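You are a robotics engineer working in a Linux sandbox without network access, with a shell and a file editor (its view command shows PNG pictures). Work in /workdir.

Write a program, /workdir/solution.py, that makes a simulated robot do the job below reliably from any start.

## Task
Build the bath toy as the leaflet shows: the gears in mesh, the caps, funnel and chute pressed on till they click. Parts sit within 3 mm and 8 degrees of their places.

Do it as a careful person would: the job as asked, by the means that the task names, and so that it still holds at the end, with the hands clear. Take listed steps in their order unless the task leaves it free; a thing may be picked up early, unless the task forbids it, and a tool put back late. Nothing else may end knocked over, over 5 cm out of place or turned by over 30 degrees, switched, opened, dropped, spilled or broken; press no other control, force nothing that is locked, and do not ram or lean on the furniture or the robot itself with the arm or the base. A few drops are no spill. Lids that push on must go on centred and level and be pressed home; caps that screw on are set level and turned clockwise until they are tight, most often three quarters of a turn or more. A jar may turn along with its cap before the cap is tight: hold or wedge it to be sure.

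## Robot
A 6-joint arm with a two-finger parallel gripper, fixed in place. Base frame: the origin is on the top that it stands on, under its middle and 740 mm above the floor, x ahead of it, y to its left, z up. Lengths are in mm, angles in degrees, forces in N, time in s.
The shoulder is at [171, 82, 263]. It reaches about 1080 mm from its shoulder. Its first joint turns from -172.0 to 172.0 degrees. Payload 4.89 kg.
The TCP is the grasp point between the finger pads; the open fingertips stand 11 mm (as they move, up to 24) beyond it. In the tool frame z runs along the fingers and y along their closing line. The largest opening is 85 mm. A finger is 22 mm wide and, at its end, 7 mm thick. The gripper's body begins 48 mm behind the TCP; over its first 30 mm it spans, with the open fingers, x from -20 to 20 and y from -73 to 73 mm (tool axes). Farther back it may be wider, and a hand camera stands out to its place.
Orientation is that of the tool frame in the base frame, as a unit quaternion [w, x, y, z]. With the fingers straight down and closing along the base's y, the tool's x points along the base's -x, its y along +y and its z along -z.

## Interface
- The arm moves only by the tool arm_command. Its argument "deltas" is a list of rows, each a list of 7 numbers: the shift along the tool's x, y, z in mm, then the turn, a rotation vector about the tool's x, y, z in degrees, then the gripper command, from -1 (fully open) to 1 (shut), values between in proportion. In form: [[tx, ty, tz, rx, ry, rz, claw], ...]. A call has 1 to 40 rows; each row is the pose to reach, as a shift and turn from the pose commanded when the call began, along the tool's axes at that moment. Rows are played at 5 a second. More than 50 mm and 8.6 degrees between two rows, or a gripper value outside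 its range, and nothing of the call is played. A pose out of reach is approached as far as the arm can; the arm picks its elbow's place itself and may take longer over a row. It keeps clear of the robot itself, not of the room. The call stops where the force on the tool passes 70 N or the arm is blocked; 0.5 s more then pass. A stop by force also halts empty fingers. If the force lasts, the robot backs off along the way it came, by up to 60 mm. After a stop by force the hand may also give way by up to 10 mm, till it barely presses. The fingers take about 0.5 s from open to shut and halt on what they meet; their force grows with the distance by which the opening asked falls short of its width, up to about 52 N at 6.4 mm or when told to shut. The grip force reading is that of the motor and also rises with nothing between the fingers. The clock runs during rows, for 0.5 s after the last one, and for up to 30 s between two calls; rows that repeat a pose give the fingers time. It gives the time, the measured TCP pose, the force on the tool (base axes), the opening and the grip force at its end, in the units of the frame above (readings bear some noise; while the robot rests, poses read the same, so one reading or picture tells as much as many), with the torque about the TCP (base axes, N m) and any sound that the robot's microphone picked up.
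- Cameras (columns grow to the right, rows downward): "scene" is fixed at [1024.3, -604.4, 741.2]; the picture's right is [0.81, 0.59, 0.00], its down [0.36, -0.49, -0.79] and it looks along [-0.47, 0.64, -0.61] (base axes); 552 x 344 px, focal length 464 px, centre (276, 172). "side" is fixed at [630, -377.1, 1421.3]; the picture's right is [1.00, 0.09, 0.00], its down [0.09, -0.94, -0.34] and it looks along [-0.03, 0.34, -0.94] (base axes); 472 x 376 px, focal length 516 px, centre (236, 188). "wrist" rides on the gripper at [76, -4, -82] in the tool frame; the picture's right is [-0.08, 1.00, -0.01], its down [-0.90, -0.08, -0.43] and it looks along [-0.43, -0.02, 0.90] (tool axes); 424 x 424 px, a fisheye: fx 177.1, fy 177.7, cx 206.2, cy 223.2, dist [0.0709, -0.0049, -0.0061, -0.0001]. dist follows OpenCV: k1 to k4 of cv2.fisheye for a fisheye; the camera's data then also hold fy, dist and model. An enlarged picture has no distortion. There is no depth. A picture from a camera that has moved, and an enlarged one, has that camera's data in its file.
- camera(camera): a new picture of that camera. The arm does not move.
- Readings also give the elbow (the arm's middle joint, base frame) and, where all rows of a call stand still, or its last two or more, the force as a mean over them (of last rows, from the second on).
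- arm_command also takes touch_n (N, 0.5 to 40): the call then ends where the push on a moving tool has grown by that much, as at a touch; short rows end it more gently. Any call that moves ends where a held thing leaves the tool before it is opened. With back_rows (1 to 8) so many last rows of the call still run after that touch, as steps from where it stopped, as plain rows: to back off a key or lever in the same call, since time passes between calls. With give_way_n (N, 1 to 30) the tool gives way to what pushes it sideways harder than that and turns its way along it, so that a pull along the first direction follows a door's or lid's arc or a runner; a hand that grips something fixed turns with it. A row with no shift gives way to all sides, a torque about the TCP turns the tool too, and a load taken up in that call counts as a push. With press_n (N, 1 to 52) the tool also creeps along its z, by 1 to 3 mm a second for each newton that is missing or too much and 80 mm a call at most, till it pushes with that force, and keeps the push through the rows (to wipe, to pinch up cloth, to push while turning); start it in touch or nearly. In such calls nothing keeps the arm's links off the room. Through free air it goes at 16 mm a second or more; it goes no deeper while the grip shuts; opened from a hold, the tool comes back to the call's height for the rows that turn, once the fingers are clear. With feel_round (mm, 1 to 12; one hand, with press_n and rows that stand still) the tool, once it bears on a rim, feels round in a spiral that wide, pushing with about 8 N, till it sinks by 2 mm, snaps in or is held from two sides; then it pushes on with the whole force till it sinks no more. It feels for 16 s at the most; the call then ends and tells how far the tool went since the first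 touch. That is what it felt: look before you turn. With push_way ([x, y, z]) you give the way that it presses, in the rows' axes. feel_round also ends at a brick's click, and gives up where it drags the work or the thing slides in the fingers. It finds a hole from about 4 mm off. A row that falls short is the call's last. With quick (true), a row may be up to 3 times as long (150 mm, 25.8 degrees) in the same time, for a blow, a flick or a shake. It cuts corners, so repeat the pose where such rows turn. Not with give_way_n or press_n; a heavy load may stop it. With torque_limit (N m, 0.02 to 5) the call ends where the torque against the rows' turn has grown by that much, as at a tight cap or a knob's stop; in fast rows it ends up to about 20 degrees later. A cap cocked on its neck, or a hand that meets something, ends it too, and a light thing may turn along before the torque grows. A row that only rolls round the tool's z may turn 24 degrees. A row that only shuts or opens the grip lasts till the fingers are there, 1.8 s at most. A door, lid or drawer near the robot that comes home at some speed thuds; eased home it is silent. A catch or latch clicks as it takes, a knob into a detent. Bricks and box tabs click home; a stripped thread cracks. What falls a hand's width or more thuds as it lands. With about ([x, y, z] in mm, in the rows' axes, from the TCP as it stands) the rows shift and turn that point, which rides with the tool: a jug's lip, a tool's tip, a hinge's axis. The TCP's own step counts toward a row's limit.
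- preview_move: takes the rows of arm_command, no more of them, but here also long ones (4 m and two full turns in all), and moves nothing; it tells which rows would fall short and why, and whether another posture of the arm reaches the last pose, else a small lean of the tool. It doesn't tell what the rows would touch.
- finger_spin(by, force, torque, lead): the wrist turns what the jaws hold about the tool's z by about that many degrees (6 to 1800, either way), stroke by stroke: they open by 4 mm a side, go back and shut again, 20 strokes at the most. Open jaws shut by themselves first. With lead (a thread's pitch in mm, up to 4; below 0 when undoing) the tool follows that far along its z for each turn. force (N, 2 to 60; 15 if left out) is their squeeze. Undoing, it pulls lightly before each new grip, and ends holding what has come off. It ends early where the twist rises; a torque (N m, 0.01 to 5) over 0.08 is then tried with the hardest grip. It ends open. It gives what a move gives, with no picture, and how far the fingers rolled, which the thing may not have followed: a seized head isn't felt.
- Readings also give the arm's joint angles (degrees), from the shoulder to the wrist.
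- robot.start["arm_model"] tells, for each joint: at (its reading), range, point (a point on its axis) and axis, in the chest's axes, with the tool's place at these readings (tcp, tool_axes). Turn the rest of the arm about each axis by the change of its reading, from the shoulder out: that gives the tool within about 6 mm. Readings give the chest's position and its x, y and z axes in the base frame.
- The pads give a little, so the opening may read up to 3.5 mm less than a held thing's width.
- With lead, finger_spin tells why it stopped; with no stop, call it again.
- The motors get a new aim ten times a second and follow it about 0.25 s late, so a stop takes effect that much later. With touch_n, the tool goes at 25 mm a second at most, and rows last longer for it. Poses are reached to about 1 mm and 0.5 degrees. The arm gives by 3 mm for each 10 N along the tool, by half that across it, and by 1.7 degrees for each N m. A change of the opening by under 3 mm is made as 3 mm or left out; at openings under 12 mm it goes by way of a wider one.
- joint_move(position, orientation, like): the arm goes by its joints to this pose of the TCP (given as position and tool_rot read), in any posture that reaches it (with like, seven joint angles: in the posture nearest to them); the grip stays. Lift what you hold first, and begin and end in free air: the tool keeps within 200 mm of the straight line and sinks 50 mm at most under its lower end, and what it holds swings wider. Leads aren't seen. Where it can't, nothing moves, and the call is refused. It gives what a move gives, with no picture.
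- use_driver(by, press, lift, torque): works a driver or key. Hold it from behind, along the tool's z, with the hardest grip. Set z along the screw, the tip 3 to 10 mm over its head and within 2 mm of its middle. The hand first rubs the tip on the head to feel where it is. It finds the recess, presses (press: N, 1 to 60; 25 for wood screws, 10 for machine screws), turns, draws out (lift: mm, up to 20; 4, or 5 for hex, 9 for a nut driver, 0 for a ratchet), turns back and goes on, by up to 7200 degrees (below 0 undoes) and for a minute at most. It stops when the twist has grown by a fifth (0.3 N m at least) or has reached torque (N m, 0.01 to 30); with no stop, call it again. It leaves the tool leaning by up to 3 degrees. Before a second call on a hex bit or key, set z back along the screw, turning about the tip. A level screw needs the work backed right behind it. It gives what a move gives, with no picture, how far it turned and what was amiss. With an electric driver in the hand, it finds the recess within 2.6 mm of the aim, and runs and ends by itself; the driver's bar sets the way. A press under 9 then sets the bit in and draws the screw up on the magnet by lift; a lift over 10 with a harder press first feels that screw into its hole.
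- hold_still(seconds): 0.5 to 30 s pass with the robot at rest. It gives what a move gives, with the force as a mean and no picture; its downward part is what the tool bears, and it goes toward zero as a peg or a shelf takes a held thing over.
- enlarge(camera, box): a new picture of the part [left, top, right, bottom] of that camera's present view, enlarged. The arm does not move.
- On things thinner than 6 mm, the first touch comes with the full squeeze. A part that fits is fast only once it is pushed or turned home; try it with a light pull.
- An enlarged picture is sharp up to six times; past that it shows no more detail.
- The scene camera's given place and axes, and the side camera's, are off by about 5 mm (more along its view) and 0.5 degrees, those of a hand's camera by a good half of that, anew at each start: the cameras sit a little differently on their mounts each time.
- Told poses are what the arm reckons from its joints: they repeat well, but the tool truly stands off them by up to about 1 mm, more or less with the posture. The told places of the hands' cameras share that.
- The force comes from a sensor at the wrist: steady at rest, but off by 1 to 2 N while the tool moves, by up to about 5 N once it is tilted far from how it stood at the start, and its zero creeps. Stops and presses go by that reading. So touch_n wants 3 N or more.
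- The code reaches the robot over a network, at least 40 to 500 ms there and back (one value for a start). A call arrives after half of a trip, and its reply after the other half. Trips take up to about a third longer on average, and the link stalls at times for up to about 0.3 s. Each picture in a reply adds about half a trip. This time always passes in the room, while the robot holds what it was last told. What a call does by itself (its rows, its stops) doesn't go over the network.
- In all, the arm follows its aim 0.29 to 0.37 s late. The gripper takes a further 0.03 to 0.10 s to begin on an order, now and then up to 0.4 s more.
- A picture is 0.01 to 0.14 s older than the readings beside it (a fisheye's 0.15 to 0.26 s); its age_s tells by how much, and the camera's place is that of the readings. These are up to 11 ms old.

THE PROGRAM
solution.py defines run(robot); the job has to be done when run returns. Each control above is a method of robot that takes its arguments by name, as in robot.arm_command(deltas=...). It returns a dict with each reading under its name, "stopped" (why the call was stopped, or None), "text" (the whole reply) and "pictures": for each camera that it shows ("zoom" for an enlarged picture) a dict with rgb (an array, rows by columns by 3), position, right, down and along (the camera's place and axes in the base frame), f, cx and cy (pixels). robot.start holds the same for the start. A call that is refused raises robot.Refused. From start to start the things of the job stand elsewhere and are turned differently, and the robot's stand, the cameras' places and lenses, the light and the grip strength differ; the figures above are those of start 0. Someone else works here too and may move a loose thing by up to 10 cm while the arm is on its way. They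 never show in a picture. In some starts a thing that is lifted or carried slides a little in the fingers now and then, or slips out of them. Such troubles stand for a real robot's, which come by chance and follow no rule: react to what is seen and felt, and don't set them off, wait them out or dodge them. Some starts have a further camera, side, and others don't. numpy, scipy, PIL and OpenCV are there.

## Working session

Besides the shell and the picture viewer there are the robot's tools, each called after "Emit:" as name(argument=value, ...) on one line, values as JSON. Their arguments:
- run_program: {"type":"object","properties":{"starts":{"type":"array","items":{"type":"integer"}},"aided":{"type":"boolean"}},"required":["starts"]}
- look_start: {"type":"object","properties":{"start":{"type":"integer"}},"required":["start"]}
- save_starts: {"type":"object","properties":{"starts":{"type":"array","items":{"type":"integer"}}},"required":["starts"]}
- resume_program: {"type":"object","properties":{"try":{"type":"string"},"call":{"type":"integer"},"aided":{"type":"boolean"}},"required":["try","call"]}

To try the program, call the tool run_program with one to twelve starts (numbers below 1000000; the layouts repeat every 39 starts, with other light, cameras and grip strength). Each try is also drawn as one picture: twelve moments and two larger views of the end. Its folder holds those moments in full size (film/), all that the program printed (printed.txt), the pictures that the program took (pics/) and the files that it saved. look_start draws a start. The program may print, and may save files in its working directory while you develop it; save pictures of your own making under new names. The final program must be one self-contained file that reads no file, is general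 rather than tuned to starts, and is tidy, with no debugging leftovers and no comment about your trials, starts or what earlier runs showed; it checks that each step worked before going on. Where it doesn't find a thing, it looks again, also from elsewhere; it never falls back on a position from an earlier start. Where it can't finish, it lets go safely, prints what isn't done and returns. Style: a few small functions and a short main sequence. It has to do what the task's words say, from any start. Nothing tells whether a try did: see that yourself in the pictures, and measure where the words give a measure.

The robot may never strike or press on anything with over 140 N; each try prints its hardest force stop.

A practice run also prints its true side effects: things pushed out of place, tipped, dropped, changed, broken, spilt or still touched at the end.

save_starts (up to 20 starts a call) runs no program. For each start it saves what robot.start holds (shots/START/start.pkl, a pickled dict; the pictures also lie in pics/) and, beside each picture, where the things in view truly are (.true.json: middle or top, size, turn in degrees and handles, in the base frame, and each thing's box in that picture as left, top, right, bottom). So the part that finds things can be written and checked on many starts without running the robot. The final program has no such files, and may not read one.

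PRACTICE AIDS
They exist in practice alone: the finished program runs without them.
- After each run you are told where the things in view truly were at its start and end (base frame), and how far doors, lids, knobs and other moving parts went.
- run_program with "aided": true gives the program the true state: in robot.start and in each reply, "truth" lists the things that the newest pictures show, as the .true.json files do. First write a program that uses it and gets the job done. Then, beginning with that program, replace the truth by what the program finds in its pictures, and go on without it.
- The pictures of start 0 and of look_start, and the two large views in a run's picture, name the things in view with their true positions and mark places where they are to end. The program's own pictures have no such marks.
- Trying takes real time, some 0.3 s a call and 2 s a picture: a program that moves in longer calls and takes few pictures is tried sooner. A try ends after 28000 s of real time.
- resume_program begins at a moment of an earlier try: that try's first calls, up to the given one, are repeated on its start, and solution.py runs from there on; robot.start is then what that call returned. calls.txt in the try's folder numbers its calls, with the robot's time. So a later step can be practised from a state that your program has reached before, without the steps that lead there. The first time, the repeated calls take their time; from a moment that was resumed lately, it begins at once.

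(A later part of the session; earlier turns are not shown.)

```bash
cd /workdir && wc -l dev/*.py && cat dev/a_shapes.py dev/b_vision.py
```

```text
  205 dev/a_shapes.py
  279 dev/b_vision.py
   45 dev/base.py
  160 dev/c_arm.py
   70 dev/d_moves.py
   26 dev/e1.py
   46 dev/e2.py
   47 dev/e3.py
  126 dev/e4.py
  150 dev/e_bench.py
   13 dev/ed.py
  126 dev/f_plan.py
   21 dev/fit_board0.py
  238 dev/g_job.py
   15 dev/geo.py
   69 dev/gfit.py
   26 dev/keep.py
   43 dev/layout.py
   27 dev/ld.py
   21 dev/mc.py
   11 dev/showlog.py
   11 dev/sv.py
   34 dev/tplan.py
   37 dev/z_wrap.py
 1846 total
"""Builds the bath toy: large gear, small gear, paddle wheel, three caps, chute, funnel.

Things are found by fitting the outlines of their shapes to pictures. A shape is a list of
convex solids, each given by its corners; a pose is a 4 x 4 matrix. Units: mm, degrees, N.
"""
from contextlib import suppress
from dataclasses import dataclass, replace
from itertools import islice, product

import cv2
import numpy as np
from scipy.ndimage import gaussian_filter1d
from scipy.optimize import least_squares, minimize
from scipy.spatial import ConvexHull
from scipy.spatial.transform import Rotation


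class Trouble(Exception):
    """A step did not work."""


# ---------------------------------------------------------------- geometry

inv, norm = np.linalg.inv, np.linalg.norm
DOWN = np.diag([-1.0, 1, -1, 1])  # the tool with its fingers straight down


def frame(x=0, y=0, z=0, yaw=0, pitch=0, roll=0):
    pose = np.eye(4)
    pose[:3, :3] = Rotation.from_euler("ZYX", [yaw, pitch, roll], degrees=True).as_matrix()
    pose[:3, 3] = x, y, z
    return pose


def put(pose, points):
    return np.asarray(points, float) @ pose[:3, :3].T + pose[:3, 3]


def placed(pose, shape):
    return [put(pose, solid) for solid in shape]


def scaled(shape, scale):
    return [solid * scale for solid in shape]


def wrap(angle, period=360):
    return (angle + period / 2) % period - period / 2


def bearing(vector):
    return np.degrees(np.arctan2(vector[1], vector[0]))


def turn_of(pose):
    return Rotation.from_matrix(pose[:3, :3]).as_rotvec(degrees=True)


def tilt_of(pose):
    return np.degrees(np.arccos(np.clip(pose[2, 2], -1, 1)))


def share(pose, part):
    """That part of the pose's shift and turn."""
    result = frame(*pose[:3, 3] * part)
    result[:3, :3] = Rotation.from_rotvec(turn_of(pose) * part, degrees=True).as_matrix()
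    return result


def prism(corners, low, high):
    return np.array([[x, y, z] for z in (low, high) for x, y in corners], float)


def box(xs, ys, zs):
    return np.array(list(product(xs, ys, zs)), float)


def lathe(profile, x=0, y=0, sides=32):
    """A round solid from (radius, height) pairs."""
    angles = np.arange(sides) * 2 * np.pi / sides
    return np.array([[x + r * np.cos(a), y + r * np.sin(a), z] for r, z in profile for a in angles])


def as_balls(points, radius=0):
    return np.c_[points, np.full(len(points), radius)]


class Obstacles:
    """Convex solids, for asking how far balls (x, y, z, radius) stay from them."""

    def __init__(self, solids):
        faces = [np.unique(ConvexHull(s).equations.round(4), axis=0) for s in solids]
        self.firsts = np.cumsum([0] + [len(f) for f in faces[:-1]])
        self.faces = np.concatenate(faces).astype(np.float32)

    def gaps(self, balls):
        """How far each ball stays from each solid."""
        beyond = np.c_[balls[:, :3], np.ones(len(balls))].astype(np.float32) @ self.faces.T
        return np.maximum.reduceat(beyond, self.firsts, axis=1) - balls[:, 3:]

    def clearance(self, balls):
        return self.gaps(balls).min()


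# ---------------------------------------------------------------- the toy at its nominal size

DECK, AXLE, PEG = 18, 44.5, 11.7  # heights: the board's top; axles and pegs above it
WHEEL_AXLE, MIDDLE_AXLE, SMALL_AXLE = (-47.1, 5.1), (3.2, -11.3), (41.2, 31.0)
AXLES = [MIDDLE_AXLE, SMALL_AXLE, WHEEL_AXLE]
PEGS = [(-103.2, 67.15), (-35.2, 67.15), (-83.3, -68.0), (-25.0, -82.5)]
SLAB = [np.concatenate([lathe([(18, 12.5), (18, DECK)], x, y)
                        for x, y in product((-101.75, 101.75), (-85.7, 85.7))])]
POSTS = [lathe([(4, DECK), (4, DECK + height - 1.2), (2.8, DECK + height)], *place)
         for places, height in ((AXLES, AXLE), (PEGS, PEG)) for place in places]
FEET = [lathe([(24, 0), (18, 8)], x, y, sides=12) for x, y in product((-100, 100), (-84, 84))]

LEAFLET_FACE = frame(roll=62)  # from the middle of its foot
LEAFLET = [np.r_[put(LEAFLET_FACE, box((-212, 212), (0, 300), (0,))), box((-212, 212), (195,), (0,))]]
LEAFLET_DRAWINGS = [(-190, -108, 192, 245), (-98, 92, 175, 230), (118, 205, 175, 228),
                    (-186, -116, 102, 148), (-85, -15, 102, 148), (22, 98, 88, 118),
                    (-142, -58, 20, 75), (57, 138, 14, 77)]  # left, right, bottom, top

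HUB = lathe([(10.9, 0), (10.9, 33), (9.9, 34)])


def gear(teeth):
    r = 2 * teeth
    flank = [(r - 5.5, 2.8), (r, 2.35), (r + 3.2, 0.8)]
    tooth = prism([(x, side * y) for x, y in flank for side in (-1, 1)], 0, 7.7)
    return [HUB, lathe([(r - 4.5, 0), (r - 4.5, 7.7)])] + [
        put(frame(yaw=360 * k / teeth), tooth) for k in range(teeth)]


def paddle_wheel():
    paddle = box((0, 37.3), (-1.1, 1.1), (12.5, 22.2))
    return [HUB, lathe([(20, 0), (20, 9)]), lathe([(37.8, 9.3), (37.8, 12.5)], sides=48)] + [
        put(frame(yaw=45 * k), paddle) for k in range(8)]


def eyes(apart):
    return [lathe([(9.5, 0), (9.5, 12)], x) for x in (-apart / 2, apart / 2)]


def chute():
    plates = (11, (0, 28)), (30, (0, 3)), (25.1, (26, 28))
    return eyes(60) + [box((-47.8, 47.8), (8.1, y), heights) for y, heights in plates]


def funnel():
    return eyes(68) + [prism([(-29.7, 27.8), (29.7, 27.8), (10.9, -16.2), (-10.9, -16.2)], 0, 30),
                       box((-30, 30), (-2.5, 2.5), (0, 11.5))]


@dataclass(eq=False)
class Part:
    name: str
    shape: list
    hues: list  # ranges in which its hue may lie; None stands for white
    symmetry: float  # the turn after which it looks the same
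    grips: list  # y of the grip's middle, height of the fingertips, width; the best first
    bore: float  # how far its post goes into it
    teeth: int = 0
    push: tuple = ()  # where fingertips press it home: y, height, their opening
    pose: np.ndarray = None
    score: float = 0  # how well it matched the picture

    def sized(self, scale):
        return replace(self, shape=scaled(self.shape, scale), grips=np.multiply(self.grips, scale),
                       bore=self.bore * scale, push=np.multiply(self.push, scale))

    def at(self, pose):
        return replace(self, pose=pose)

    def moved(self, motion):
        return self.at(motion @ self.pose)

    @property
    def solids(self):
        return placed(self.pose, self.shape)

    @property
    def corners(self):
        return put(self.pose, np.concatenate(self.shape))

    @property
    def middle(self):
        corners = np.concatenate(self.shape)
        return put(self.pose, (corners.min(0) + corners.max(0)) / 2)

    @property
    def radius(self):
        return norm(self.corners - self.middle, axis=1).max()


LARGE_GEAR = Part("large gear", gear(16), [(30, 75), (39, 75)], 22.5, [(0, 13, 21.8), (0, 21, 21.8)], AXLE, teeth=16)
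SMALL_GEAR = Part("small gear", gear(12), [(85, 150)], 30, [(0, 13, 21.8), (0, 21, 21.8)], AXLE, teeth=12)
WHEEL = Part("paddle wheel", paddle_wheel(), [(-25, 16), (-25, 9)], 45, [(0, 24.5, 21.8)], AXLE, teeth=10)
CAP = Part("cap", [lathe([(12.1, 0), (12.1, 12.4), (10.7, 13.9), (7, 15.3), (1, 16)])], [None], 7.5, [(0, 3.5, 24)], 9.5, push=(0, 16, 0))
CHUTE = Part("chute", chute(), [(240, 310)], 360, [(16.6, 7, 17), (16.6, 21, 17)], PEG, push=(-6, 12, 53))
FUNNEL = Part("funnel", funnel(), [(2, 50), (10, 39), (10, 31)], 360, [(5.8, 9, 44), (5.8, 18, 44), (5.8, 21, 44)], PEG, push=(0, 30, 0))

# The parts in the leaflet's order, each with its seat on the board: x, y, z and turn.
STEPS = [(LARGE_GEAR, *MIDDLE_AXLE, DECK, 0), (SMALL_GEAR, *SMALL_AXLE, DECK, 0), (WHEEL, *WHEEL_AXLE, DECK, 0),
         *[(CAP, *axle, DECK + 35, 0) for axle in AXLES],
         (CHUTE, -54.15, -75.25, DECK, -14), (FUNNEL, -69.2, 67.15, DECK, 0)]

# ---------------------------------------------------------------- pictures

def camera_pose(picture):
    pose = np.eye(4)
    pose[:3] = np.c_[picture["right"], picture["down"], picture["along"], picture["position"]]
    return pose


class View:
    """A picture without distortion. The solids in `hiding` stand before what is sought in it."""

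    def __init__(self, picture, mount=np.eye(4), white=(1, 1, 1), hiding=()):
        self.pose = camera_pose(picture) @ mount
        self.f, self.centre = picture["f"], np.array([picture["cx"], picture["cy"]]) - 0.5
        rgb = cv2.GaussianBlur(np.asarray(picture["rgb"], np.float32), (0, 0), 0.8) / np.float32(white)
        self.hue, self.saturation, self.value = cv2.split(cv2.cvtColor(rgb / 255, cv2.COLOR_RGB2HSV))
        light = (rgb + 8).sum(2, keepdims=True)
        self.colour = np.dstack([(rgb + 8) / light, np.log(light)])  # red, green, blue shares; light
        self.free = ~self.cover(hiding)
        self.unknown = self.free.copy()  # the pixels that no known part accounts for

    def project(self, points, mount=np.eye(4)):
        local = put(inv(self.pose @ mount), points)
        return local[..., :2] / np.maximum(local[..., 2:], 5) * self.f + self.centre

    def rays(self, pixels):
        return np.c_[(np.asarray(pixels) - self.centre) / self.f, np.ones(len(pixels))] @ self.pose[:3, :3].T

    def onto(self, pixels, height):
        """Where the pixels' rays meet the level plane at that height."""
        rays = self.rays(pixels)
        return self.pose[:3, 3] + rays * (height - self.pose[2, 3]) / np.minimum(rays[:, 2:], -1e-3)

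    def slide(self, part, pixel):
        """The part, slid on its level till its middle shows at the pixel."""
        return part.moved(frame(*self.onto([pixel], part.middle[2])[0] - part.middle))

    def size(self, part):
        return part.radius * self.f / max(put(inv(self.pose), part.middle)[2], 5)

    def cover(self, shape):
        mask = np.zeros(self.hue.shape, np.uint8)
        for solid in shape:
            cv2.fillConvexPoly(mask, cv2.convexHull(self.project(solid).round().astype(np.int32)), 1)
        return mask > 0


def sample(image, pixels):
    """The image's values at rows of pixels; zero outside it."""
    return cv2.remap(np.asarray(image, np.float32), pixels.astype(np.float32), None, cv2.INTER_LINEAR)


def contours(mask):
    mask = cv2.morphologyEx(mask.astype(np.uint8), cv2.MORPH_OPEN, np.ones((3, 3)))
    return [c[:, 0] for c in cv2.findContours(mask, cv2.RETR_EXTERNAL, cv2.CHAIN_APPROX_NONE)[0] if len(c) > 20]


def outline(view, shape):
    """Points on the shape's silhouette, and its outward normals in the picture."""
    points, normals, hulls = [], [], []
    for solid in shape:
        pixels = view.project(solid)
        ring = cv2.convexHull(pixels.astype(np.float32), returnPoints=False)[:, 0]
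        ring = np.r_[ring, ring[0]]
        sides = np.diff(pixels[ring], axis=0)
        lengths = norm(sides, axis=1) + 1e-9
        outward = np.c_[sides[:, 1], -sides[:, 0]] / lengths[:, None]
        hulls.append((outward, (outward * pixels[ring[:-1]]).sum(1)))
        run = np.r_[0, np.cumsum(lengths)]
        stops = np.arange(2, run[-1], max(4, run[-1] / 400))
        points.append(np.stack([np.interp(stops, run, c) for c in solid[ring].T], 1))
        normals.append(outward[np.searchsorted(run, stops) - 1])
    points, normals = np.concatenate(points), np.concatenate(normals)
    outside = view.project(points) + 2 * normals
    bare = np.all([(outside @ n.T - offsets).max(1) > 0 for n, offsets in hulls], axis=0)
    return points[bare], normals[bare]


def edges(view, shape, reach):
    """Seeks the edge of the shape's colour within `reach` pixels of its outline.

    Gives the outline's visible points, their normals, the edge's pixels and its strengths.
    """
    points, normals = outline(view, shape)
    steps = np.arange(-reach - 2, reach + 2.1, 0.5)
    lines = view.project(points)[:, None] + steps[:, None] * normals[:, None]
    seen = sample(view.free, lines).min(1) > 0.99 if len(lines) else np.zeros(0, bool)
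    if not seen.any():
        return points[:0], normals[:0], normals[:0], np.zeros(0)
    points, normals, lines = points[seen], normals[seen], lines[seen]
    colours = sample(view.colour, lines)
    unlike = norm(colours[..., :3] - np.median(colours[:, :len(steps) // 2 - 3, :3], axis=(0, 1)), axis=2)
    rise = gaussian_filter1d(unlike, 1.5, order=1) + 0.03 * abs(gaussian_filter1d(colours[..., 3], 1.5, order=1))
    rows, peak = np.arange(len(rise)), rise[:, 3:-3].argmax(1) + 3
    before, top, after = (rise[rows, peak + k] for k in (-1, 0, 1))
    fine = np.clip((before - after) / (before - 2 * top + after - 1e-9), -2, 2) / 4
    return points, normals, lines[rows, peak] + fine[:, None] * normals, top


def refine(shapes, pose, views, slack, reaches=(16, 10, 6, 4, 3)):
    """Fits the shapes' outlines to the views. Gives their pose, their scale and the camera's shift.

    `slack` tells how far each may be off: the pose (as for frame), the scale, the camera's pose.
    """
    slack = np.r_[slack, np.zeros(13 - len(slack))]

    def unpack(x):
        x = x * slack
        return pose @ frame(*x[:6]), 1 + x[6], frame(*x[7:])

    def as_seen(x, view):
        at, scale, mount = x
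        return view.pose @ inv(view.pose @ mount) @ at @ np.diag([scale, scale, scale, 1])

    def misses(x):
        state = unpack(x)
        return np.concatenate([x] + [((view.project(put(as_seen(state, view), points)) - pixels) * normals).sum(1)
                                     for view, points, normals, pixels in found])

    x = np.zeros(13)
    for reach in reaches:
        found = []
        for view, shape in product(views, shapes):
            at = as_seen(unpack(x), view)
            points, normals, pixels, strength = edges(view, placed(at, shape), reach)
            if len(points):
                clear = strength > 0.3 * np.percentile(strength, 70)
                found.append((view, put(inv(at), points[clear]), normals[clear], pixels[clear]))
        x = least_squares(misses, x, loss="cauchy", f_scale=reach / 4, max_nfev=12).x
    return unpack(x)


def agreement(view, shape):
    """The share of the shape's visible outline that has an edge on it."""
    points, _, pixels, strength = edges(view, shape, 8)
    return np.sum((norm(view.project(points) - pixels, axis=1) < 2) & (strength > 0.001)) / max(len(points), 25)


def spot_board(view):
    """The rough pose and scale of the board, from its blue patch; None if the view has none."""
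    blue = (abs(view.hue - 188) < 50) & (view.saturation > 0.2) & (view.value > 0.2)
    for contour in sorted(contours(blue & view.free), key=len, reverse=True):
        rim = view.onto(contour, DECK - 5)[:, :2].astype(np.float32)
        middle, sides, yaw = cv2.minAreaRect(rim)
        if abs(max(sides) - 245) < 45 and abs(min(sides) - 212) < 40 and cv2.contourArea(rim) > 0.75 * np.prod(sides):
            poses = [frame(*middle, -5, yaw + turn) for turn in (0, 90, 180, 270)]
            size = sum(sides) / 455
            waves = box(range(-80, 81, 10), (-85,), (DECK,)) * size
            pose = min(poses, key=lambda p: sample(view.colour, view.project(put(p, waves))[None])[0, :, 0].mean())
            pose, scale, _ = refine([scaled(SLAB, size)], pose, [view], [20, 20, 0, 10, 0, 0, 0.1], (10, 7, 5, 3))
            return pose, size * scale
    return None


def spot_leaflet(views, board):
    """The leaflet's solid behind the board, from the pattern of its blue drawings, and how well it fits."""
    grid = box(range(-200, 201, 12), range(6, 290, 12), (0,))
    drawn = np.any([(grid[:, 0] > left) & (grid[:, 0] < right) & (grid[:, 1] > bottom) & (grid[:, 1] < top)
                    for left, right, bottom, top in LEAFLET_DRAWINGS], axis=0)
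    blues = [cv2.GaussianBlur(-view.colour[..., 0], (0, 0), 1.5) for view in views]

    def stand(x):
        return board @ frame(100 * x[0], 100 * x[1], 0, 20 * x[2]) @ np.diag([1 + 0.1 * np.tanh(x[3])] * 3 + [1])

    def misfit(x):
        total = 0
        for view, blue in zip(views, blues):
            pixels = view.project(put(stand(x) @ LEAFLET_FACE, grid))[None]
            values = sample(blue, pixels)[0]
            seen = values < -0.05
            if drawn[seen].sum() > 40 and not drawn[seen].all():
                values = np.clip(values[seen] - np.median(values[seen]), -0.01, 0.05)
                total -= seen.mean() * np.nan_to_num(np.corrcoef(values, drawn[seen])[0, 1])
        return total

    guess = min(product(np.arange(-2.5, 2.6, 0.25), np.arange(0.6, 3.7, 0.25), np.arange(-1.2, 1.3, 0.4), [0]), key=misfit)
    best = minimize(misfit, guess, method="Nelder-Mead",
                    options={"initial_simplex": guess + 0.25 * np.eye(5, 4), "xatol": 0.01})
    return placed(stand(best.x), LEAFLET), -best.fun



def colour_cast(views, whites):
    """The camera's gains for red, green and blue, from points that are white."""
    samples = []
    for view in views:
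        pixels = view.project(whites)[None]
        samples += list(sample(view.colour, pixels)[sample(view.free & (view.value < 0.96), pixels) > 0.99])
    return 3 * np.median(samples or [[1 / 3] * 3], axis=0)[:3]


def coloured(view, hues):
    """The pixels in that range of hues, or the white ones for None."""
    if hues is None:
        table = np.median(np.append(view.saturation[view.free & (abs(view.saturation - 0.21) < 0.15)], 0.2))
        mask = (view.saturation < 0.58 * table) & (view.value > 0.22)
    else:
        vivid = view.saturation > np.interp(hues[0], (40, 85, 240), (0.5, 0.42, 0.25))
        mask = ((view.hue - hues[0]) % 360 < hues[1] - hues[0]) & vivid & (view.value > 0.07)
    return cv2.morphologyEx(np.uint8(mask & view.unknown), cv2.MORPH_CLOSE, np.ones((3, 3)))


class Patch:
    """A part's pixels in a view, for trying silhouettes on. The part may go on where `veiled` is set."""

    def __init__(self, view, rims, radius, veiled):
        self.view, self.shrink = view, min(1, 40 / radius)
        votes = cv2.fillPoly(np.where(veiled, np.float32(-0.1), np.float32(-1)), rims, 1)
        votes = cv2.resize(votes, None, fx=self.shrink, fy=self.shrink, interpolation=cv2.INTER_AREA)
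        self.votes, self.area = np.pad(votes, 80, constant_values=-0.3), max(votes[votes > 0].sum(), 1)

    def match(self, part):
        """How well the part's silhouette fits (1 at best) if shifted a little, and its middle's pixel then."""
        middle, stencil = self.view.project(part.middle), np.zeros((97, 97), np.float32)
        for solid in part.solids:
            corners = (self.view.project(solid) - middle) * self.shrink + 48
            cv2.fillConvexPoly(stencil, cv2.convexHull(np.int32(16 * corners)), 1, shift=4)
        x, y = np.clip(np.int32(middle * self.shrink), 0, np.array(self.votes.shape[::-1]) - 161)
        _, best, _, place = cv2.minMaxLoc(cv2.matchTemplate(self.votes[y:y + 161, x:x + 161], stencil, cv2.TM_CCORR))
        return best / self.area, (np.add(place, (x, y)) - 31.5) / self.shrink - 0.5


def patch_of(view, part, veil):
    """The patch of the part's colour where the part roughly is."""
    near = cv2.dilate(np.uint8(view.cover(part.solids)), np.ones((15, 15)))
    rims = [rim for rim in contours(coloured(view, part.hues[0])) if (cv2.fillPoly(0 * near, [rim], 1) & near).any()]
    return Patch(view, rims, view.size(part), ~view.unknown | view.cover(veil))


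def spot_parts(view, kinds, level, veil):
    """The parts in a wide view, each taken to stand upright on the height that `level` gives for its place."""
    veiled = ~view.unknown | view.cover(veil)
    for kind in [replace(kind, hues=[hues]) for kind in kinds for hues in kind.hues]:
        for rim in contours(coloured(view, kind.hues[0])):
            centre, radius = cv2.minEnclosingCircle(rim)
            floor = level(view.onto([centre], DECK)[0])
            trials = [view.slide(kind.at(frame(z=floor, yaw=yaw)), centre) for yaw in np.arange(0, kind.symmetry, 7.5)]
            if 0.55 < radius / view.size(trials[0]) < 1.5:
                patch = Patch(view, [rim], view.size(trials[0]), veiled)
                score, pixel, part = max([(*patch.match(trial), trial) for trial in trials], key=lambda fit: fit[0])
                yield replace(view.slide(part, pixel), score=score)


def best_turns(patches, part, turns):
    """The part, turned about its middle in each of these ways and shifted onto the patches; the best first."""
    middle, fits = part.middle, []
    for turn in turns:
        trial = part.moved(frame(*middle) @ turn @ frame(*-middle))
        scores, pixels = zip(*[patch.match(trial) for patch in patches])
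        weight, pull = 0.003 * np.eye(3), 0
        for patch, pixel in zip(patches, pixels):
            ray = patch.view.rays([pixel])[0]
            across = np.eye(3) - np.outer(ray, ray) / (ray @ ray)
            weight, pull = weight + across, pull + across @ (patch.view.pose[:3, 3] - middle)
        fits.append(replace(trial.moved(frame(*np.linalg.solve(weight, pull))), score=np.mean(scores)))
    return sorted(fits, key=lambda fit: -fit.score)


def fitted(part, views, slack, anchor=None):
    """The part, fitted to its edges in the views, with `slack` along and about the anchor's axes."""
    anchor = frame(*part.middle) if anchor is None else anchor
    part = part.moved(refine([placed(inv(anchor), part.solids)], anchor, views, slack)[0] @ inv(anchor))
    return replace(part, score=np.mean([agreement(view, part.solids) for view in views]))


def measure_part(views, part, floor, veil):
    """The part's exact pose in near views: upright on the floor if that fits, else any way up."""
    patches = [patch_of(view, part, veil) for view in views]
    upright = best_turns(patches, part, [frame(yaw=yaw) for yaw in np.arange(0, part.symmetry, 3.75)])[0]
    fits = [fitted(upright.moved(frame(z=floor - upright.pose[2, 3])), views, [5, 5, 0.5, 5])]
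    print("    upright", round(upright.score, 2), upright.pose[:3, 3].round(1), round(fits[0].score, 2), fits[0].pose[:3, 3].round(1))  #D
    if fits[0].score < 0.7:
        turns = [frame(yaw=yaw, pitch=tilt) @ frame(yaw=spin - yaw) for tilt in range(0, 181, 20)
                 for yaw in np.linspace(0, 360, int(17 * np.sin(np.radians(tilt))) + 1, endpoint=False)
                 for spin in np.arange(0, part.symmetry, 15)]
        fits += [fitted(trial, views, [5, 5, 5, 10, 10, 10]) for trial in best_turns(patches, upright, turns)[:4]]
        print("    any", [(round(f.score, 2), round(tilt_of(f.pose))) for f in fits])  #D
    return max(fits, key=lambda fit: fit.score + 0.1 * (fit is fits[0]))
```

```bash
cd /workdir && cat dev/c_arm.py dev/d_moves.py dev/e_bench.py
```

```text
# ---------------------------------------------------------------- the robot

ROBOT_STAND = [box((-124, 154), (-219, 134), (68, 104)), lathe([(112, -15), (112, 72)], sides=16),
               lathe([(86, 100), (72, 330)], 60, 0, sides=16), lathe([(32, 100), (32, 900)], -90, -165, sides=8)]


def fingertip(gap):
    """How far the fingertips stand beyond the TCP at that opening."""
    return np.sqrt(57 ** 2 - (gap / 2 - 5) ** 2) - 32.5


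def hand_shape(gap):
    """Pads, fingers, knuckles and links of both sides, and the palm, in the tool frame."""
    y, z = gap / 2, fingertip(gap)
    side = [box((-11, 11), (y, y + 7), (z - 38, z)), box((-11, 11), (y + 7, y + 14), (z - 42, z - 6)),
            np.r_[box((-19, 19), (y, y + 12), (z - 42,)), box((-14, 14), (y + 33,), (z - 50,)),
                  box((-20, 20), (5, 62 + y / 4), (-80,))]]
    return side + [s * [1, -1, 1] for s in side] + [box((-38, 38), (-40, 40), (-80, -63))]


def hand_balls(gap, lens):
    """Balls that fill the hand and its camera, in the tool frame."""
    y, z = gap / 2, fingertip(gap)
    side = [(x, y + 3.5, z - 3.5 - up, 3.5) for x in (-7.5, -2.5, 2.5, 7.5) for up in range(0, 36, 5)]
    side += [(x, y + 10.5, z - 10 - up, 3.5) for x in (-7.5, -2.5, 2.5, 7.5) for up in range(0, 31, 5)]
    side += [(x, *place, 10) for x in (-10, 0, 10) for place in
             ((y + 9, z - 47), (y + 22, z - 52), (35 + 0.6 * y, -50), (52 + y / 4, -70), (50 + y / 4, -90))]
    body = [(0, 0, -up, 40) for up in range(85, 210, 20)] + [(-40, 0, -75, 26), (-40, 0, -105, 26)]
    return np.r_[side, np.array(side) * [1, -1, 1, 1], body, [(*(lens + [5, 0, -11]), 25)]]


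class Arm:
    """Kinematics, plain moves, the grip and the hand camera."""

    def __init__(self, robot):
        self.robot, self.reading, self.claw = robot, robot.start, -1.0
        self.heard = ""  # the sounds of the present step
        self.model = {key: np.array(value, float) for key, value in robot.start["arm_model"].items()}
        self.lens = robot.start["pictures"]["wrist"]
        self.camera = inv(self.pose) @ camera_pose(self.lens)
        self.mount = np.eye(4)  # from the camera's told pose to its true one
        self.white = np.ones(3)
        self.held = None  # the part in the fingers, posed in the tool frame

    @property
    def pose(self):
        pose = frame(*self.reading["position"])
        pose[:3, :3] = Rotation.from_quat(np.roll(self.reading["tool_rot"], -1)).as_matrix()
        return pose

    @property
    def gap(self):
        return self.reading["finger_gap"]

    @property
    def clicked(self):
        return any(sound in self.heard.split("pop")[-1] for sound in ("snap", "click"))

    def chain(self, angles):
        """The joints' places and axes, and the tool's pose."""
        model, moved, places, axes = self.model, frame(*self.reading["chest position"]), [], []
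        for point, axis, angle in zip(model["point"], model["axis"], np.radians(angles - model["at"])):
            places.append(put(moved, point))
            axes.append(moved[:3, :3] @ axis)
            turn = moved[:3, :3] @ cv2.Rodrigues(axis * angle)[0]
            moved[:3] = np.c_[turn, places[-1] - turn @ point]
        moved[:3] = np.c_[moved[:3, :3] @ model["tool_axes"].T, put(moved, model["tcp"])]
        return np.array(places), np.array(axes), moved

    def solve(self, pose):
        """The joint angles, elbow up, for a pose; None if it is out of easy reach."""
        outward = bearing(put(pose, [0, 0, -240]) - self.model["point"][0]) - 20
        angles = np.array([outward, 30, 0, 105, 135, 90, wrap(outward - bearing(pose[:, 1]) + 90)])
        for _ in range(16):
            places, axes, tool = self.chain(angles)
            miss = np.r_[pose[:3, 3] - tool[:3, 3], 300 * cv2.Rodrigues(pose[:3, :3] @ tool[:3, :3].T)[0][:, 0]]
            if norm(miss) < 0.3:
                angles[6] = wrap(angles[6])
                low, high = self.model["range"].T + [[4, 4, 0, 12, 4, 195, 6], [-4, -4, 0, -6, -4, -15, -6]]
                return angles if np.all((low <= angles) & (angles <= high)) else None
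            slopes = np.c_[np.cross(axes, tool[:3, 3] - places), 300 * axes]
            step = np.degrees(slopes @ np.linalg.solve(slopes.T @ slopes + np.eye(6), miss))
            angles = angles + step / max(1, abs(step).max() / 25)
        return None

    def hand(self, tool, gap):
        """Balls that fill the hand at that pose."""
        balls = hand_balls(gap, self.camera[:3, 3])
        return np.c_[put(tool, balls[:, :3]), balls[:, 3]]

    def balls(self, angles, gap, load=None):
        """Balls that fill the elbow, the forearm, the wrist and the hand, and the corners of its load."""
        places, axes, tool = self.chain(angles)
        bends = [places[3] + 165 * axes[3], *places[3:6], put(tool, [0, 0, -242])]
        links = np.concatenate([np.linspace(a, b, int(norm(b - a) / 30) + 2) for a, b in zip(bends, bends[1:])])
        corners = load.moved(tool).corners if load else np.zeros((0, 3))
        return np.r_[as_balls(bends, 58), as_balls(links, 46), self.hand(tool, gap), as_balls(corners)]

    def rows(self, poses):
        rows, last = [], np.zeros(3)
        for step in inv(self.pose) @ poses:
            turn = turn_of(step)
            last = min(turn, turn * (1 - 360 / (norm(turn) + 1e-9)), key=lambda way: norm(way - last))
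            rows.append(np.r_[step[:3, 3], last, self.claw].tolist())
        return rows

    def shortfall(self, poses):
        """Why the arm would fall short on its way through the poses; empty if it would not."""
        reply = self.robot.preview_move(deltas=self.rows(poses[::-(len(poses) // 40 + 1)][::-1]))
        if "would fall short" in reply: print("    PREVIEW", reply["text"][:200])  #D
        return reply.get("would fall short", "")

    def play(self, poses, **options):
        """Goes through the poses; tells whether it got to the end."""
        for first in range(0, len(poses), 20):
            self.reading = self.robot.arm_command(deltas=self.rows(poses[first:first + 20]), **options)
            self.heard += str(self.reading.get("heard", ""))
            if self.reading["stopped"] or "out of reach" in self.reading["text"]:
                return False
        return True

    def line(self, goal, step=25, **options):
        """Goes straight to the goal, `step` mm a row."""
        here = self.pose
        way = inv(here) @ goal
        count = int(max(norm(way[:3, 3]) / step, norm(turn_of(way)) / 6)) + 1
        return self.play([here @ share(way, (k + 1) / count) for k in range(count)], **options)

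    def rise(self, height, step=15):
        return self.line(frame(z=height) @ self.pose, step)

    def settle(self, goal, point=(0, 0, 20), within=0.8):
        """Corrects the pose till that point of the tool is where the goal puts it."""
        for gain in (1, 0.7, 0.5, 0.5):
            miss = put(goal, point) - put(self.pose, point)
            askew = norm(turn_of(inv(self.pose) @ goal)) > 0.7
            if norm(miss * [1, 1, 0.5]) < within and not askew:
                return
            self.line(goal if askew else frame(*gain * miss) @ self.pose, 10)

    def jaws(self, gap):
        self.claw = float(np.clip(1 - gap / 42.5, -1, 1))
        if not self.play([self.pose] * 3):
            self.play([self.pose] * 3)

    def zoom(self, point, radius, hiding=()):
        """A view from the hand camera of the ball round that point."""
        lens, local = self.lens, put(inv(self.pose @ self.camera), point)
        sides = np.arctan2(local[:2], local[2])[:, None] + np.arctan(radius / norm(local)) * np.linspace(-1, 1, 5)
        window = np.stack(np.meshgrid(*np.tan(np.clip(sides, -0.85, 0.85))), -1)
        slope = norm(window, axis=2, keepdims=True) + 1e-9
        bent = np.arctan(slope) * (1 + lens["dist"][0] * np.arctan(slope) ** 2)
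        pixels = window / slope * bent * lens["f"] + [lens["cx"], lens["cy"]]
        part = [pixels[:, 0, 0].max(), pixels[0, :, 1].max(), pixels[:, -1, 0].min(), pixels[-1, :, 1].min()]
        self.robot.hold_still(seconds=0.5)
        reply = self.robot.enlarge(camera="wrist", box=[round(v) for v in part])
        hand = [solid + 2 * np.sign(solid - solid.mean(0)) for solid in hand_shape(self.gap)]
        return View(reply["pictures"]["zoom"], self.mount, self.white, placed(self.pose, hand) + list(hiding))



# ---------------------------------------------------------------- ways through the air

def raised(arm, angles, height):
    """A posture like this one with the TCP at least that high, drawn toward the middle of the reach."""
    pose = arm.chain(angles)[2]
    if pose[2, 3] >= height:
        return angles
    outward = pose[:2, 3] - arm.model["point"][0, :2]
    for part in (0, 0.1, 0.2, 0.35, 0.5):
        result = arm.solve(frame(*outward * part * (550 / norm(outward) - 1), height - pose[2, 3]) @ pose)
        if result is not None and abs(result[6] - angles[6]) < 90:
            return result
    return angles


def route(arm, obstacles, goal, then=()):
    """The lowest clear way to the goal from which the arm can go on to the poses in `then`; else None."""
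    def gaps(angles):  # to each solid: the elbow's, and that of all the rest
        return np.minimum.reduceat(obstacles.gaps(arm.balls(angles, arm.gap, arm.held)), [0, 1])

    start, end = np.array(arm.reading["joint angles"]), arm.solve(goal)
    if end is None:
        return None
    room = np.minimum(22, np.minimum(gaps(start), gaps(end)) - 3)
    for height in (0, 110, 150, 200, 260, 320, 390):
        corners, postures = [start, raised(arm, start, height), raised(arm, end, height), end], []
        for a, b in zip(corners, corners[1:]):
            probes = [arm.chain(angles)[2] for angles in np.linspace(a, b, 9)]
            steps = [inv(p) @ q for p, q in zip(probes, probes[1:])]
            pace = max(max(norm(step[:3, 3]) / 40, norm(turn_of(step)) / 6.5) for step in steps)
            postures += list(np.linspace(a, b, int(8 * pace) + 2)[1:])
        halfway = [(a + b) / 2 for a, b in zip([start] + postures, postures)]
        if all(np.all(gaps(angles) > room) for angles in postures + halfway):
            way = [arm.chain(angles)[2] for angles in postures]
            shortfall = arm.shortfall(way + list(then))
            if not shortfall:
                return way
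            if "no clear posture" in shortfall:
                break
    return None


def follow(arm, way):
    if way is None:
        raise Trouble("there is no clear way")
    if not arm.play(way) or norm((arm.pose - way[-1])[:3, 3]) > 12:
        raise Trouble(arm.reading["stopped"] or "the arm fell short")


def lookouts(arm, obstacles, point, distance, slant, yaw, pitch):
    """Clear poses with the camera on the point, those nearest to the wished distance and direction first."""
    options = product((0, 25, -25, 50, -50, 80, -80, 115, -115, 150, -150, 180),
                      (0, 12, -12, 24, -24), (0, -15, 15, -30), (0, 70, 150))
    for turn, aside, lean, back in sorted(options, key=lambda option: np.abs(option) @ (0.25, 1, 1.5, 0.33)):
        sight = put(frame(pitch=-slant - aside), [0, 0, distance + back])
        pose = frame(*point, yaw + turn, pitch + lean) @ DOWN @ frame(*(-sight - arm.camera[:3, 3]))
        if -16 < slant + aside < 36 and obstacles.clearance(arm.hand(pose, arm.gap)) > 22:
            angles = arm.solve(pose)
            if angles is not None and obstacles.clearance(arm.balls(angles, arm.gap)) > 22:
                yield pose


def go_look(arm, obstacles, point, distance, slant=10, yaw=None, pitch=0):
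    yaw = bearing(arm.pose[:, 1]) - 90 if yaw is None else yaw
    for pose in islice(lookouts(arm, obstacles, point, distance, slant, yaw, pitch), 60):
        if way := route(arm, obstacles, pose):
            return follow(arm, way)
    raise Trouble("there is no clear way to a place to look from")


# ---------------------------------------------------------------- finding things

BOARD_VIEWS = [(-140, 70, 230, -5, 0), (-140, -60, 190, 25, 0), (-50, -70, 230, -5, -12), (-50, 60, 190, 25, 0),
               (40, 70, 230, -5, 0), (40, -60, 190, 25, 12), (130, -70, 230, -5, 0), (130, 60, 190, 25, 0)]
NEAR_PLACES = [(0, 130), (-320, 130), (-320, -170), (0, -170), (320, -170), (320, 130)]
ALL_PLACES = [(x * way, y) for y, way in ((-240, 1), (0, -1), (240, 1)) for x in range(-550, 551, 220)]


class Bench:
    """What is known of the table: the board, the leaflet and the parts."""

    def __init__(self, board, scale):
        self.board, self.scale = board, scale
        self.leaflet, self.loose = [], []
        self.built = {}  # for each step that is done, its part

    def on_board(self, shape):
        return placed(self.board, scaled(shape, self.scale))

    def height(self, nominal):
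        return self.board[2, 3] + nominal * self.scale

    def level(self, point):
        """The height of the board or the table under a point."""
        return self.height(DECK * np.all(abs(put(inv(self.board), point)[:2]) < self.scale * SLAB[0].max(0)[:2]))

    def obstacles(self, but=None, also=()):
        wide = (-2000, 2000)
        room = [box(wide, wide, (-100, 0)), box(wide, (485, 900), wide), box((770, 1200), wide, wide)]
        parts = [part.corners for part in [*self.built.values(), *self.loose, *also] if part is not but]
        return Obstacles(placed(self.board, room) + ROBOT_STAND + self.on_board(SLAB + POSTS) + self.leaflet + parts)

    def zoom(self, arm, point, radius):
        """A view without the fixed things that could be taken for parts."""
        view = arm.zoom(point, radius, self.leaflet + ROBOT_STAND[:2] + self.on_board(POSTS + FEET))
        for part in self.built.values():
            view.unknown &= coloured(view, part.hues[-1]) & view.cover([part.corners]) == 0
        return view

    def notice(self, view):
        """Brings the list of loose parts up to date with a wide view."""
        kinds = [kind.sized(self.scale) for kind in {step[0] for step in STEPS if step not in self.built}]
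        unseen = [part for part in self.loose if sample(view.free, view.project(part.corners)[None]).mean() < 0.9]
        seen = [part for part in spot_parts(view, kinds, self.level, self.on_board(SLAB))
                if np.all(abs(put(inv(self.board), part.middle)[:2] - [0, 40]) < [680, 410])]
        self.loose = []
        for part in sorted(unseen + seen, key=lambda part: -part.score):
            if part.score > 0.4 and all(norm(part.middle - other.middle) > 0.75 * other.radius for other in self.loose):
                self.loose.append(part)
        print("    loose", [(p.name, round(float(p.score), 2), *p.middle[:2].round().tolist()) for p in self.loose])  #D

    def guess(self, kind):
        return next((part for part in self.loose if part.name == kind.name), None)


def overviews(arm):
    """Wide views of the table: those of the fixed cameras, then the hand's from high above."""
    yield from [View(picture) for name, picture in arm.robot.start["pictures"].items() if name != "wrist"]
    start = arm.pose
    for turn in (0, 25, -25, 50):
        arm.line(frame(yaw=turn) @ start, 40)
        yield arm.zoom(put(arm.pose, [0, 0, 400]), 480)


def find_board(arm):
    """The bench with the rough places of the board and the leaflet, checked from the hand camera."""
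    views = []
    for view in overviews(arm):
        views.append(view)
        if not (spotted := spot_board(view)):
            continue
        bench = Bench(*spotted)
        bench.leaflet = spot_leaflet(views, bench.board)[0]
        go_look(arm, bench.obstacles(), bench.board[:3, 3], 430, 15, bearing(bench.board[:, 3]))
        view = arm.zoom(bench.board[:3, 3], 200)
        if spotted := spot_board(view):
            bench.board, bench.scale = spotted
            if agreement(view, bench.on_board(SLAB)) > 0.5:
                return bench
    raise Trouble("the board is nowhere to be seen")


def measure_board(arm, bench):
    """Measures the leaflet, then the board and the hand camera's mount and colours from all sides."""
    face = bench.leaflet[0][:4].mean(0)
    go_look(arm, bench.obstacles(), face, 370, 25, bearing(bench.board[:, 1]), -15)
    views = [arm.zoom(face, 290)]
    leaflet, likeness = spot_leaflet(views, bench.board)
    print("leaflet", likeness, abs(leaflet[0] - bench.leaflet[0]).max(0))  #D
    if likeness > 0.3:
        bench.leaflet = leaflet
    middle, outward = put(bench.board, [-25, 0, 30]), bearing(bench.board[:, 3])
    for turn, aside, distance, slant, pitch in BOARD_VIEWS:
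        point = put(frame(*middle, outward + turn), [0, aside, 0])
        go_look(arm, bench.obstacles(), point, distance, slant, outward + turn, pitch)
        views.append(arm.zoom(middle, 105))
    slack = [10, 10, 10, 5, 0, 0, 0.05, 3, 3, 4, 0.4, 0.4, 0.4]
    shapes = [scaled(shape, bench.scale) for shape in (SLAB, POSTS)]
    board, scale, arm.mount = refine(shapes, bench.board, views[1:], slack, (26, 18, 12, 8, 5, 3, 3))
    for view in views:
        view.pose = view.pose @ arm.mount
    posts = placed(board, scaled(shapes[1], scale))
    print("board", board[:3, 3].round(2), round(bench.scale * scale, 4), arm.mount[:3, 3].round(2), turn_of(arm.mount).round(2), np.round([agreement(view, posts) for view in views[1:]], 2))  #D
    if np.median([agreement(view, posts) for view in views[1:]]) < 0.5:
        raise Trouble("the board's axles and pegs could not be measured")
    bench.board, bench.scale = board, bench.scale * scale
    tips = [post[post[:, 2] > post[:, 2].max() - 0.1].mean(0) for post in posts]
    paper = np.linspace(*(0.97 * bench.leaflet[0][[0, 2]] + 0.03 * bench.leaflet[0][[3, 1]]), 8)
    arm.white = colour_cast(views, np.r_[tips, paper])
    print("white", arm.white)  #D
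    arm.robot.extra.update(board=bench.board, scale=bench.scale, mount=arm.mount, leaflet=bench.leaflet, white=arm.white)  #D


def scan(arm, bench, point, distance=400, yaw=None):
    go_look(arm, bench.obstacles(), point, distance, yaw=yaw)
    bench.notice(bench.zoom(arm, point, 0.53 * distance))


def survey(arm, bench, places, kind=None):
    """Scans those of the places round the board that can be seen, till a part of that kind turns up."""
    for place in places:
        if kind and bench.guess(kind):
            return
        point = put(bench.board, [*place, 0])
        with suppress(Trouble):
            scan(arm, bench, point, yaw=bearing(point))


def find_part(arm, bench, kind):
    """A loose part of that kind with its exact pose."""
    for attempt in range(6):
        survey(arm, bench, NEAR_PLACES + ALL_PLACES, kind)
        if not bench.guess(kind):
            break
        scan(arm, bench, bench.guess(kind).middle, 270, bearing(arm.pose[:, 1]) - 90 + 70 * attempt)
        if not (guess := bench.guess(kind)):
            continue
        views = []
        for slant in (-10, 25):
            go_look(arm, bench.obstacles(), guess.middle, 210, slant)
            views.append(bench.zoom(arm, guess.middle, guess.radius + 20))
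        part = measure_part(views, guess, bench.level(guess.middle), bench.on_board(SLAB))
        bench.loose.remove(guess)
        print("  found", part.name, part.middle.round(1), "tilt", round(tilt_of(part.pose)), "score", round(part.score, 2))  #D
        if part.score > 0.45:
            bench.loose.insert(0, part)
            return part
    raise Trouble(f"no {kind.name} is to be found")
```

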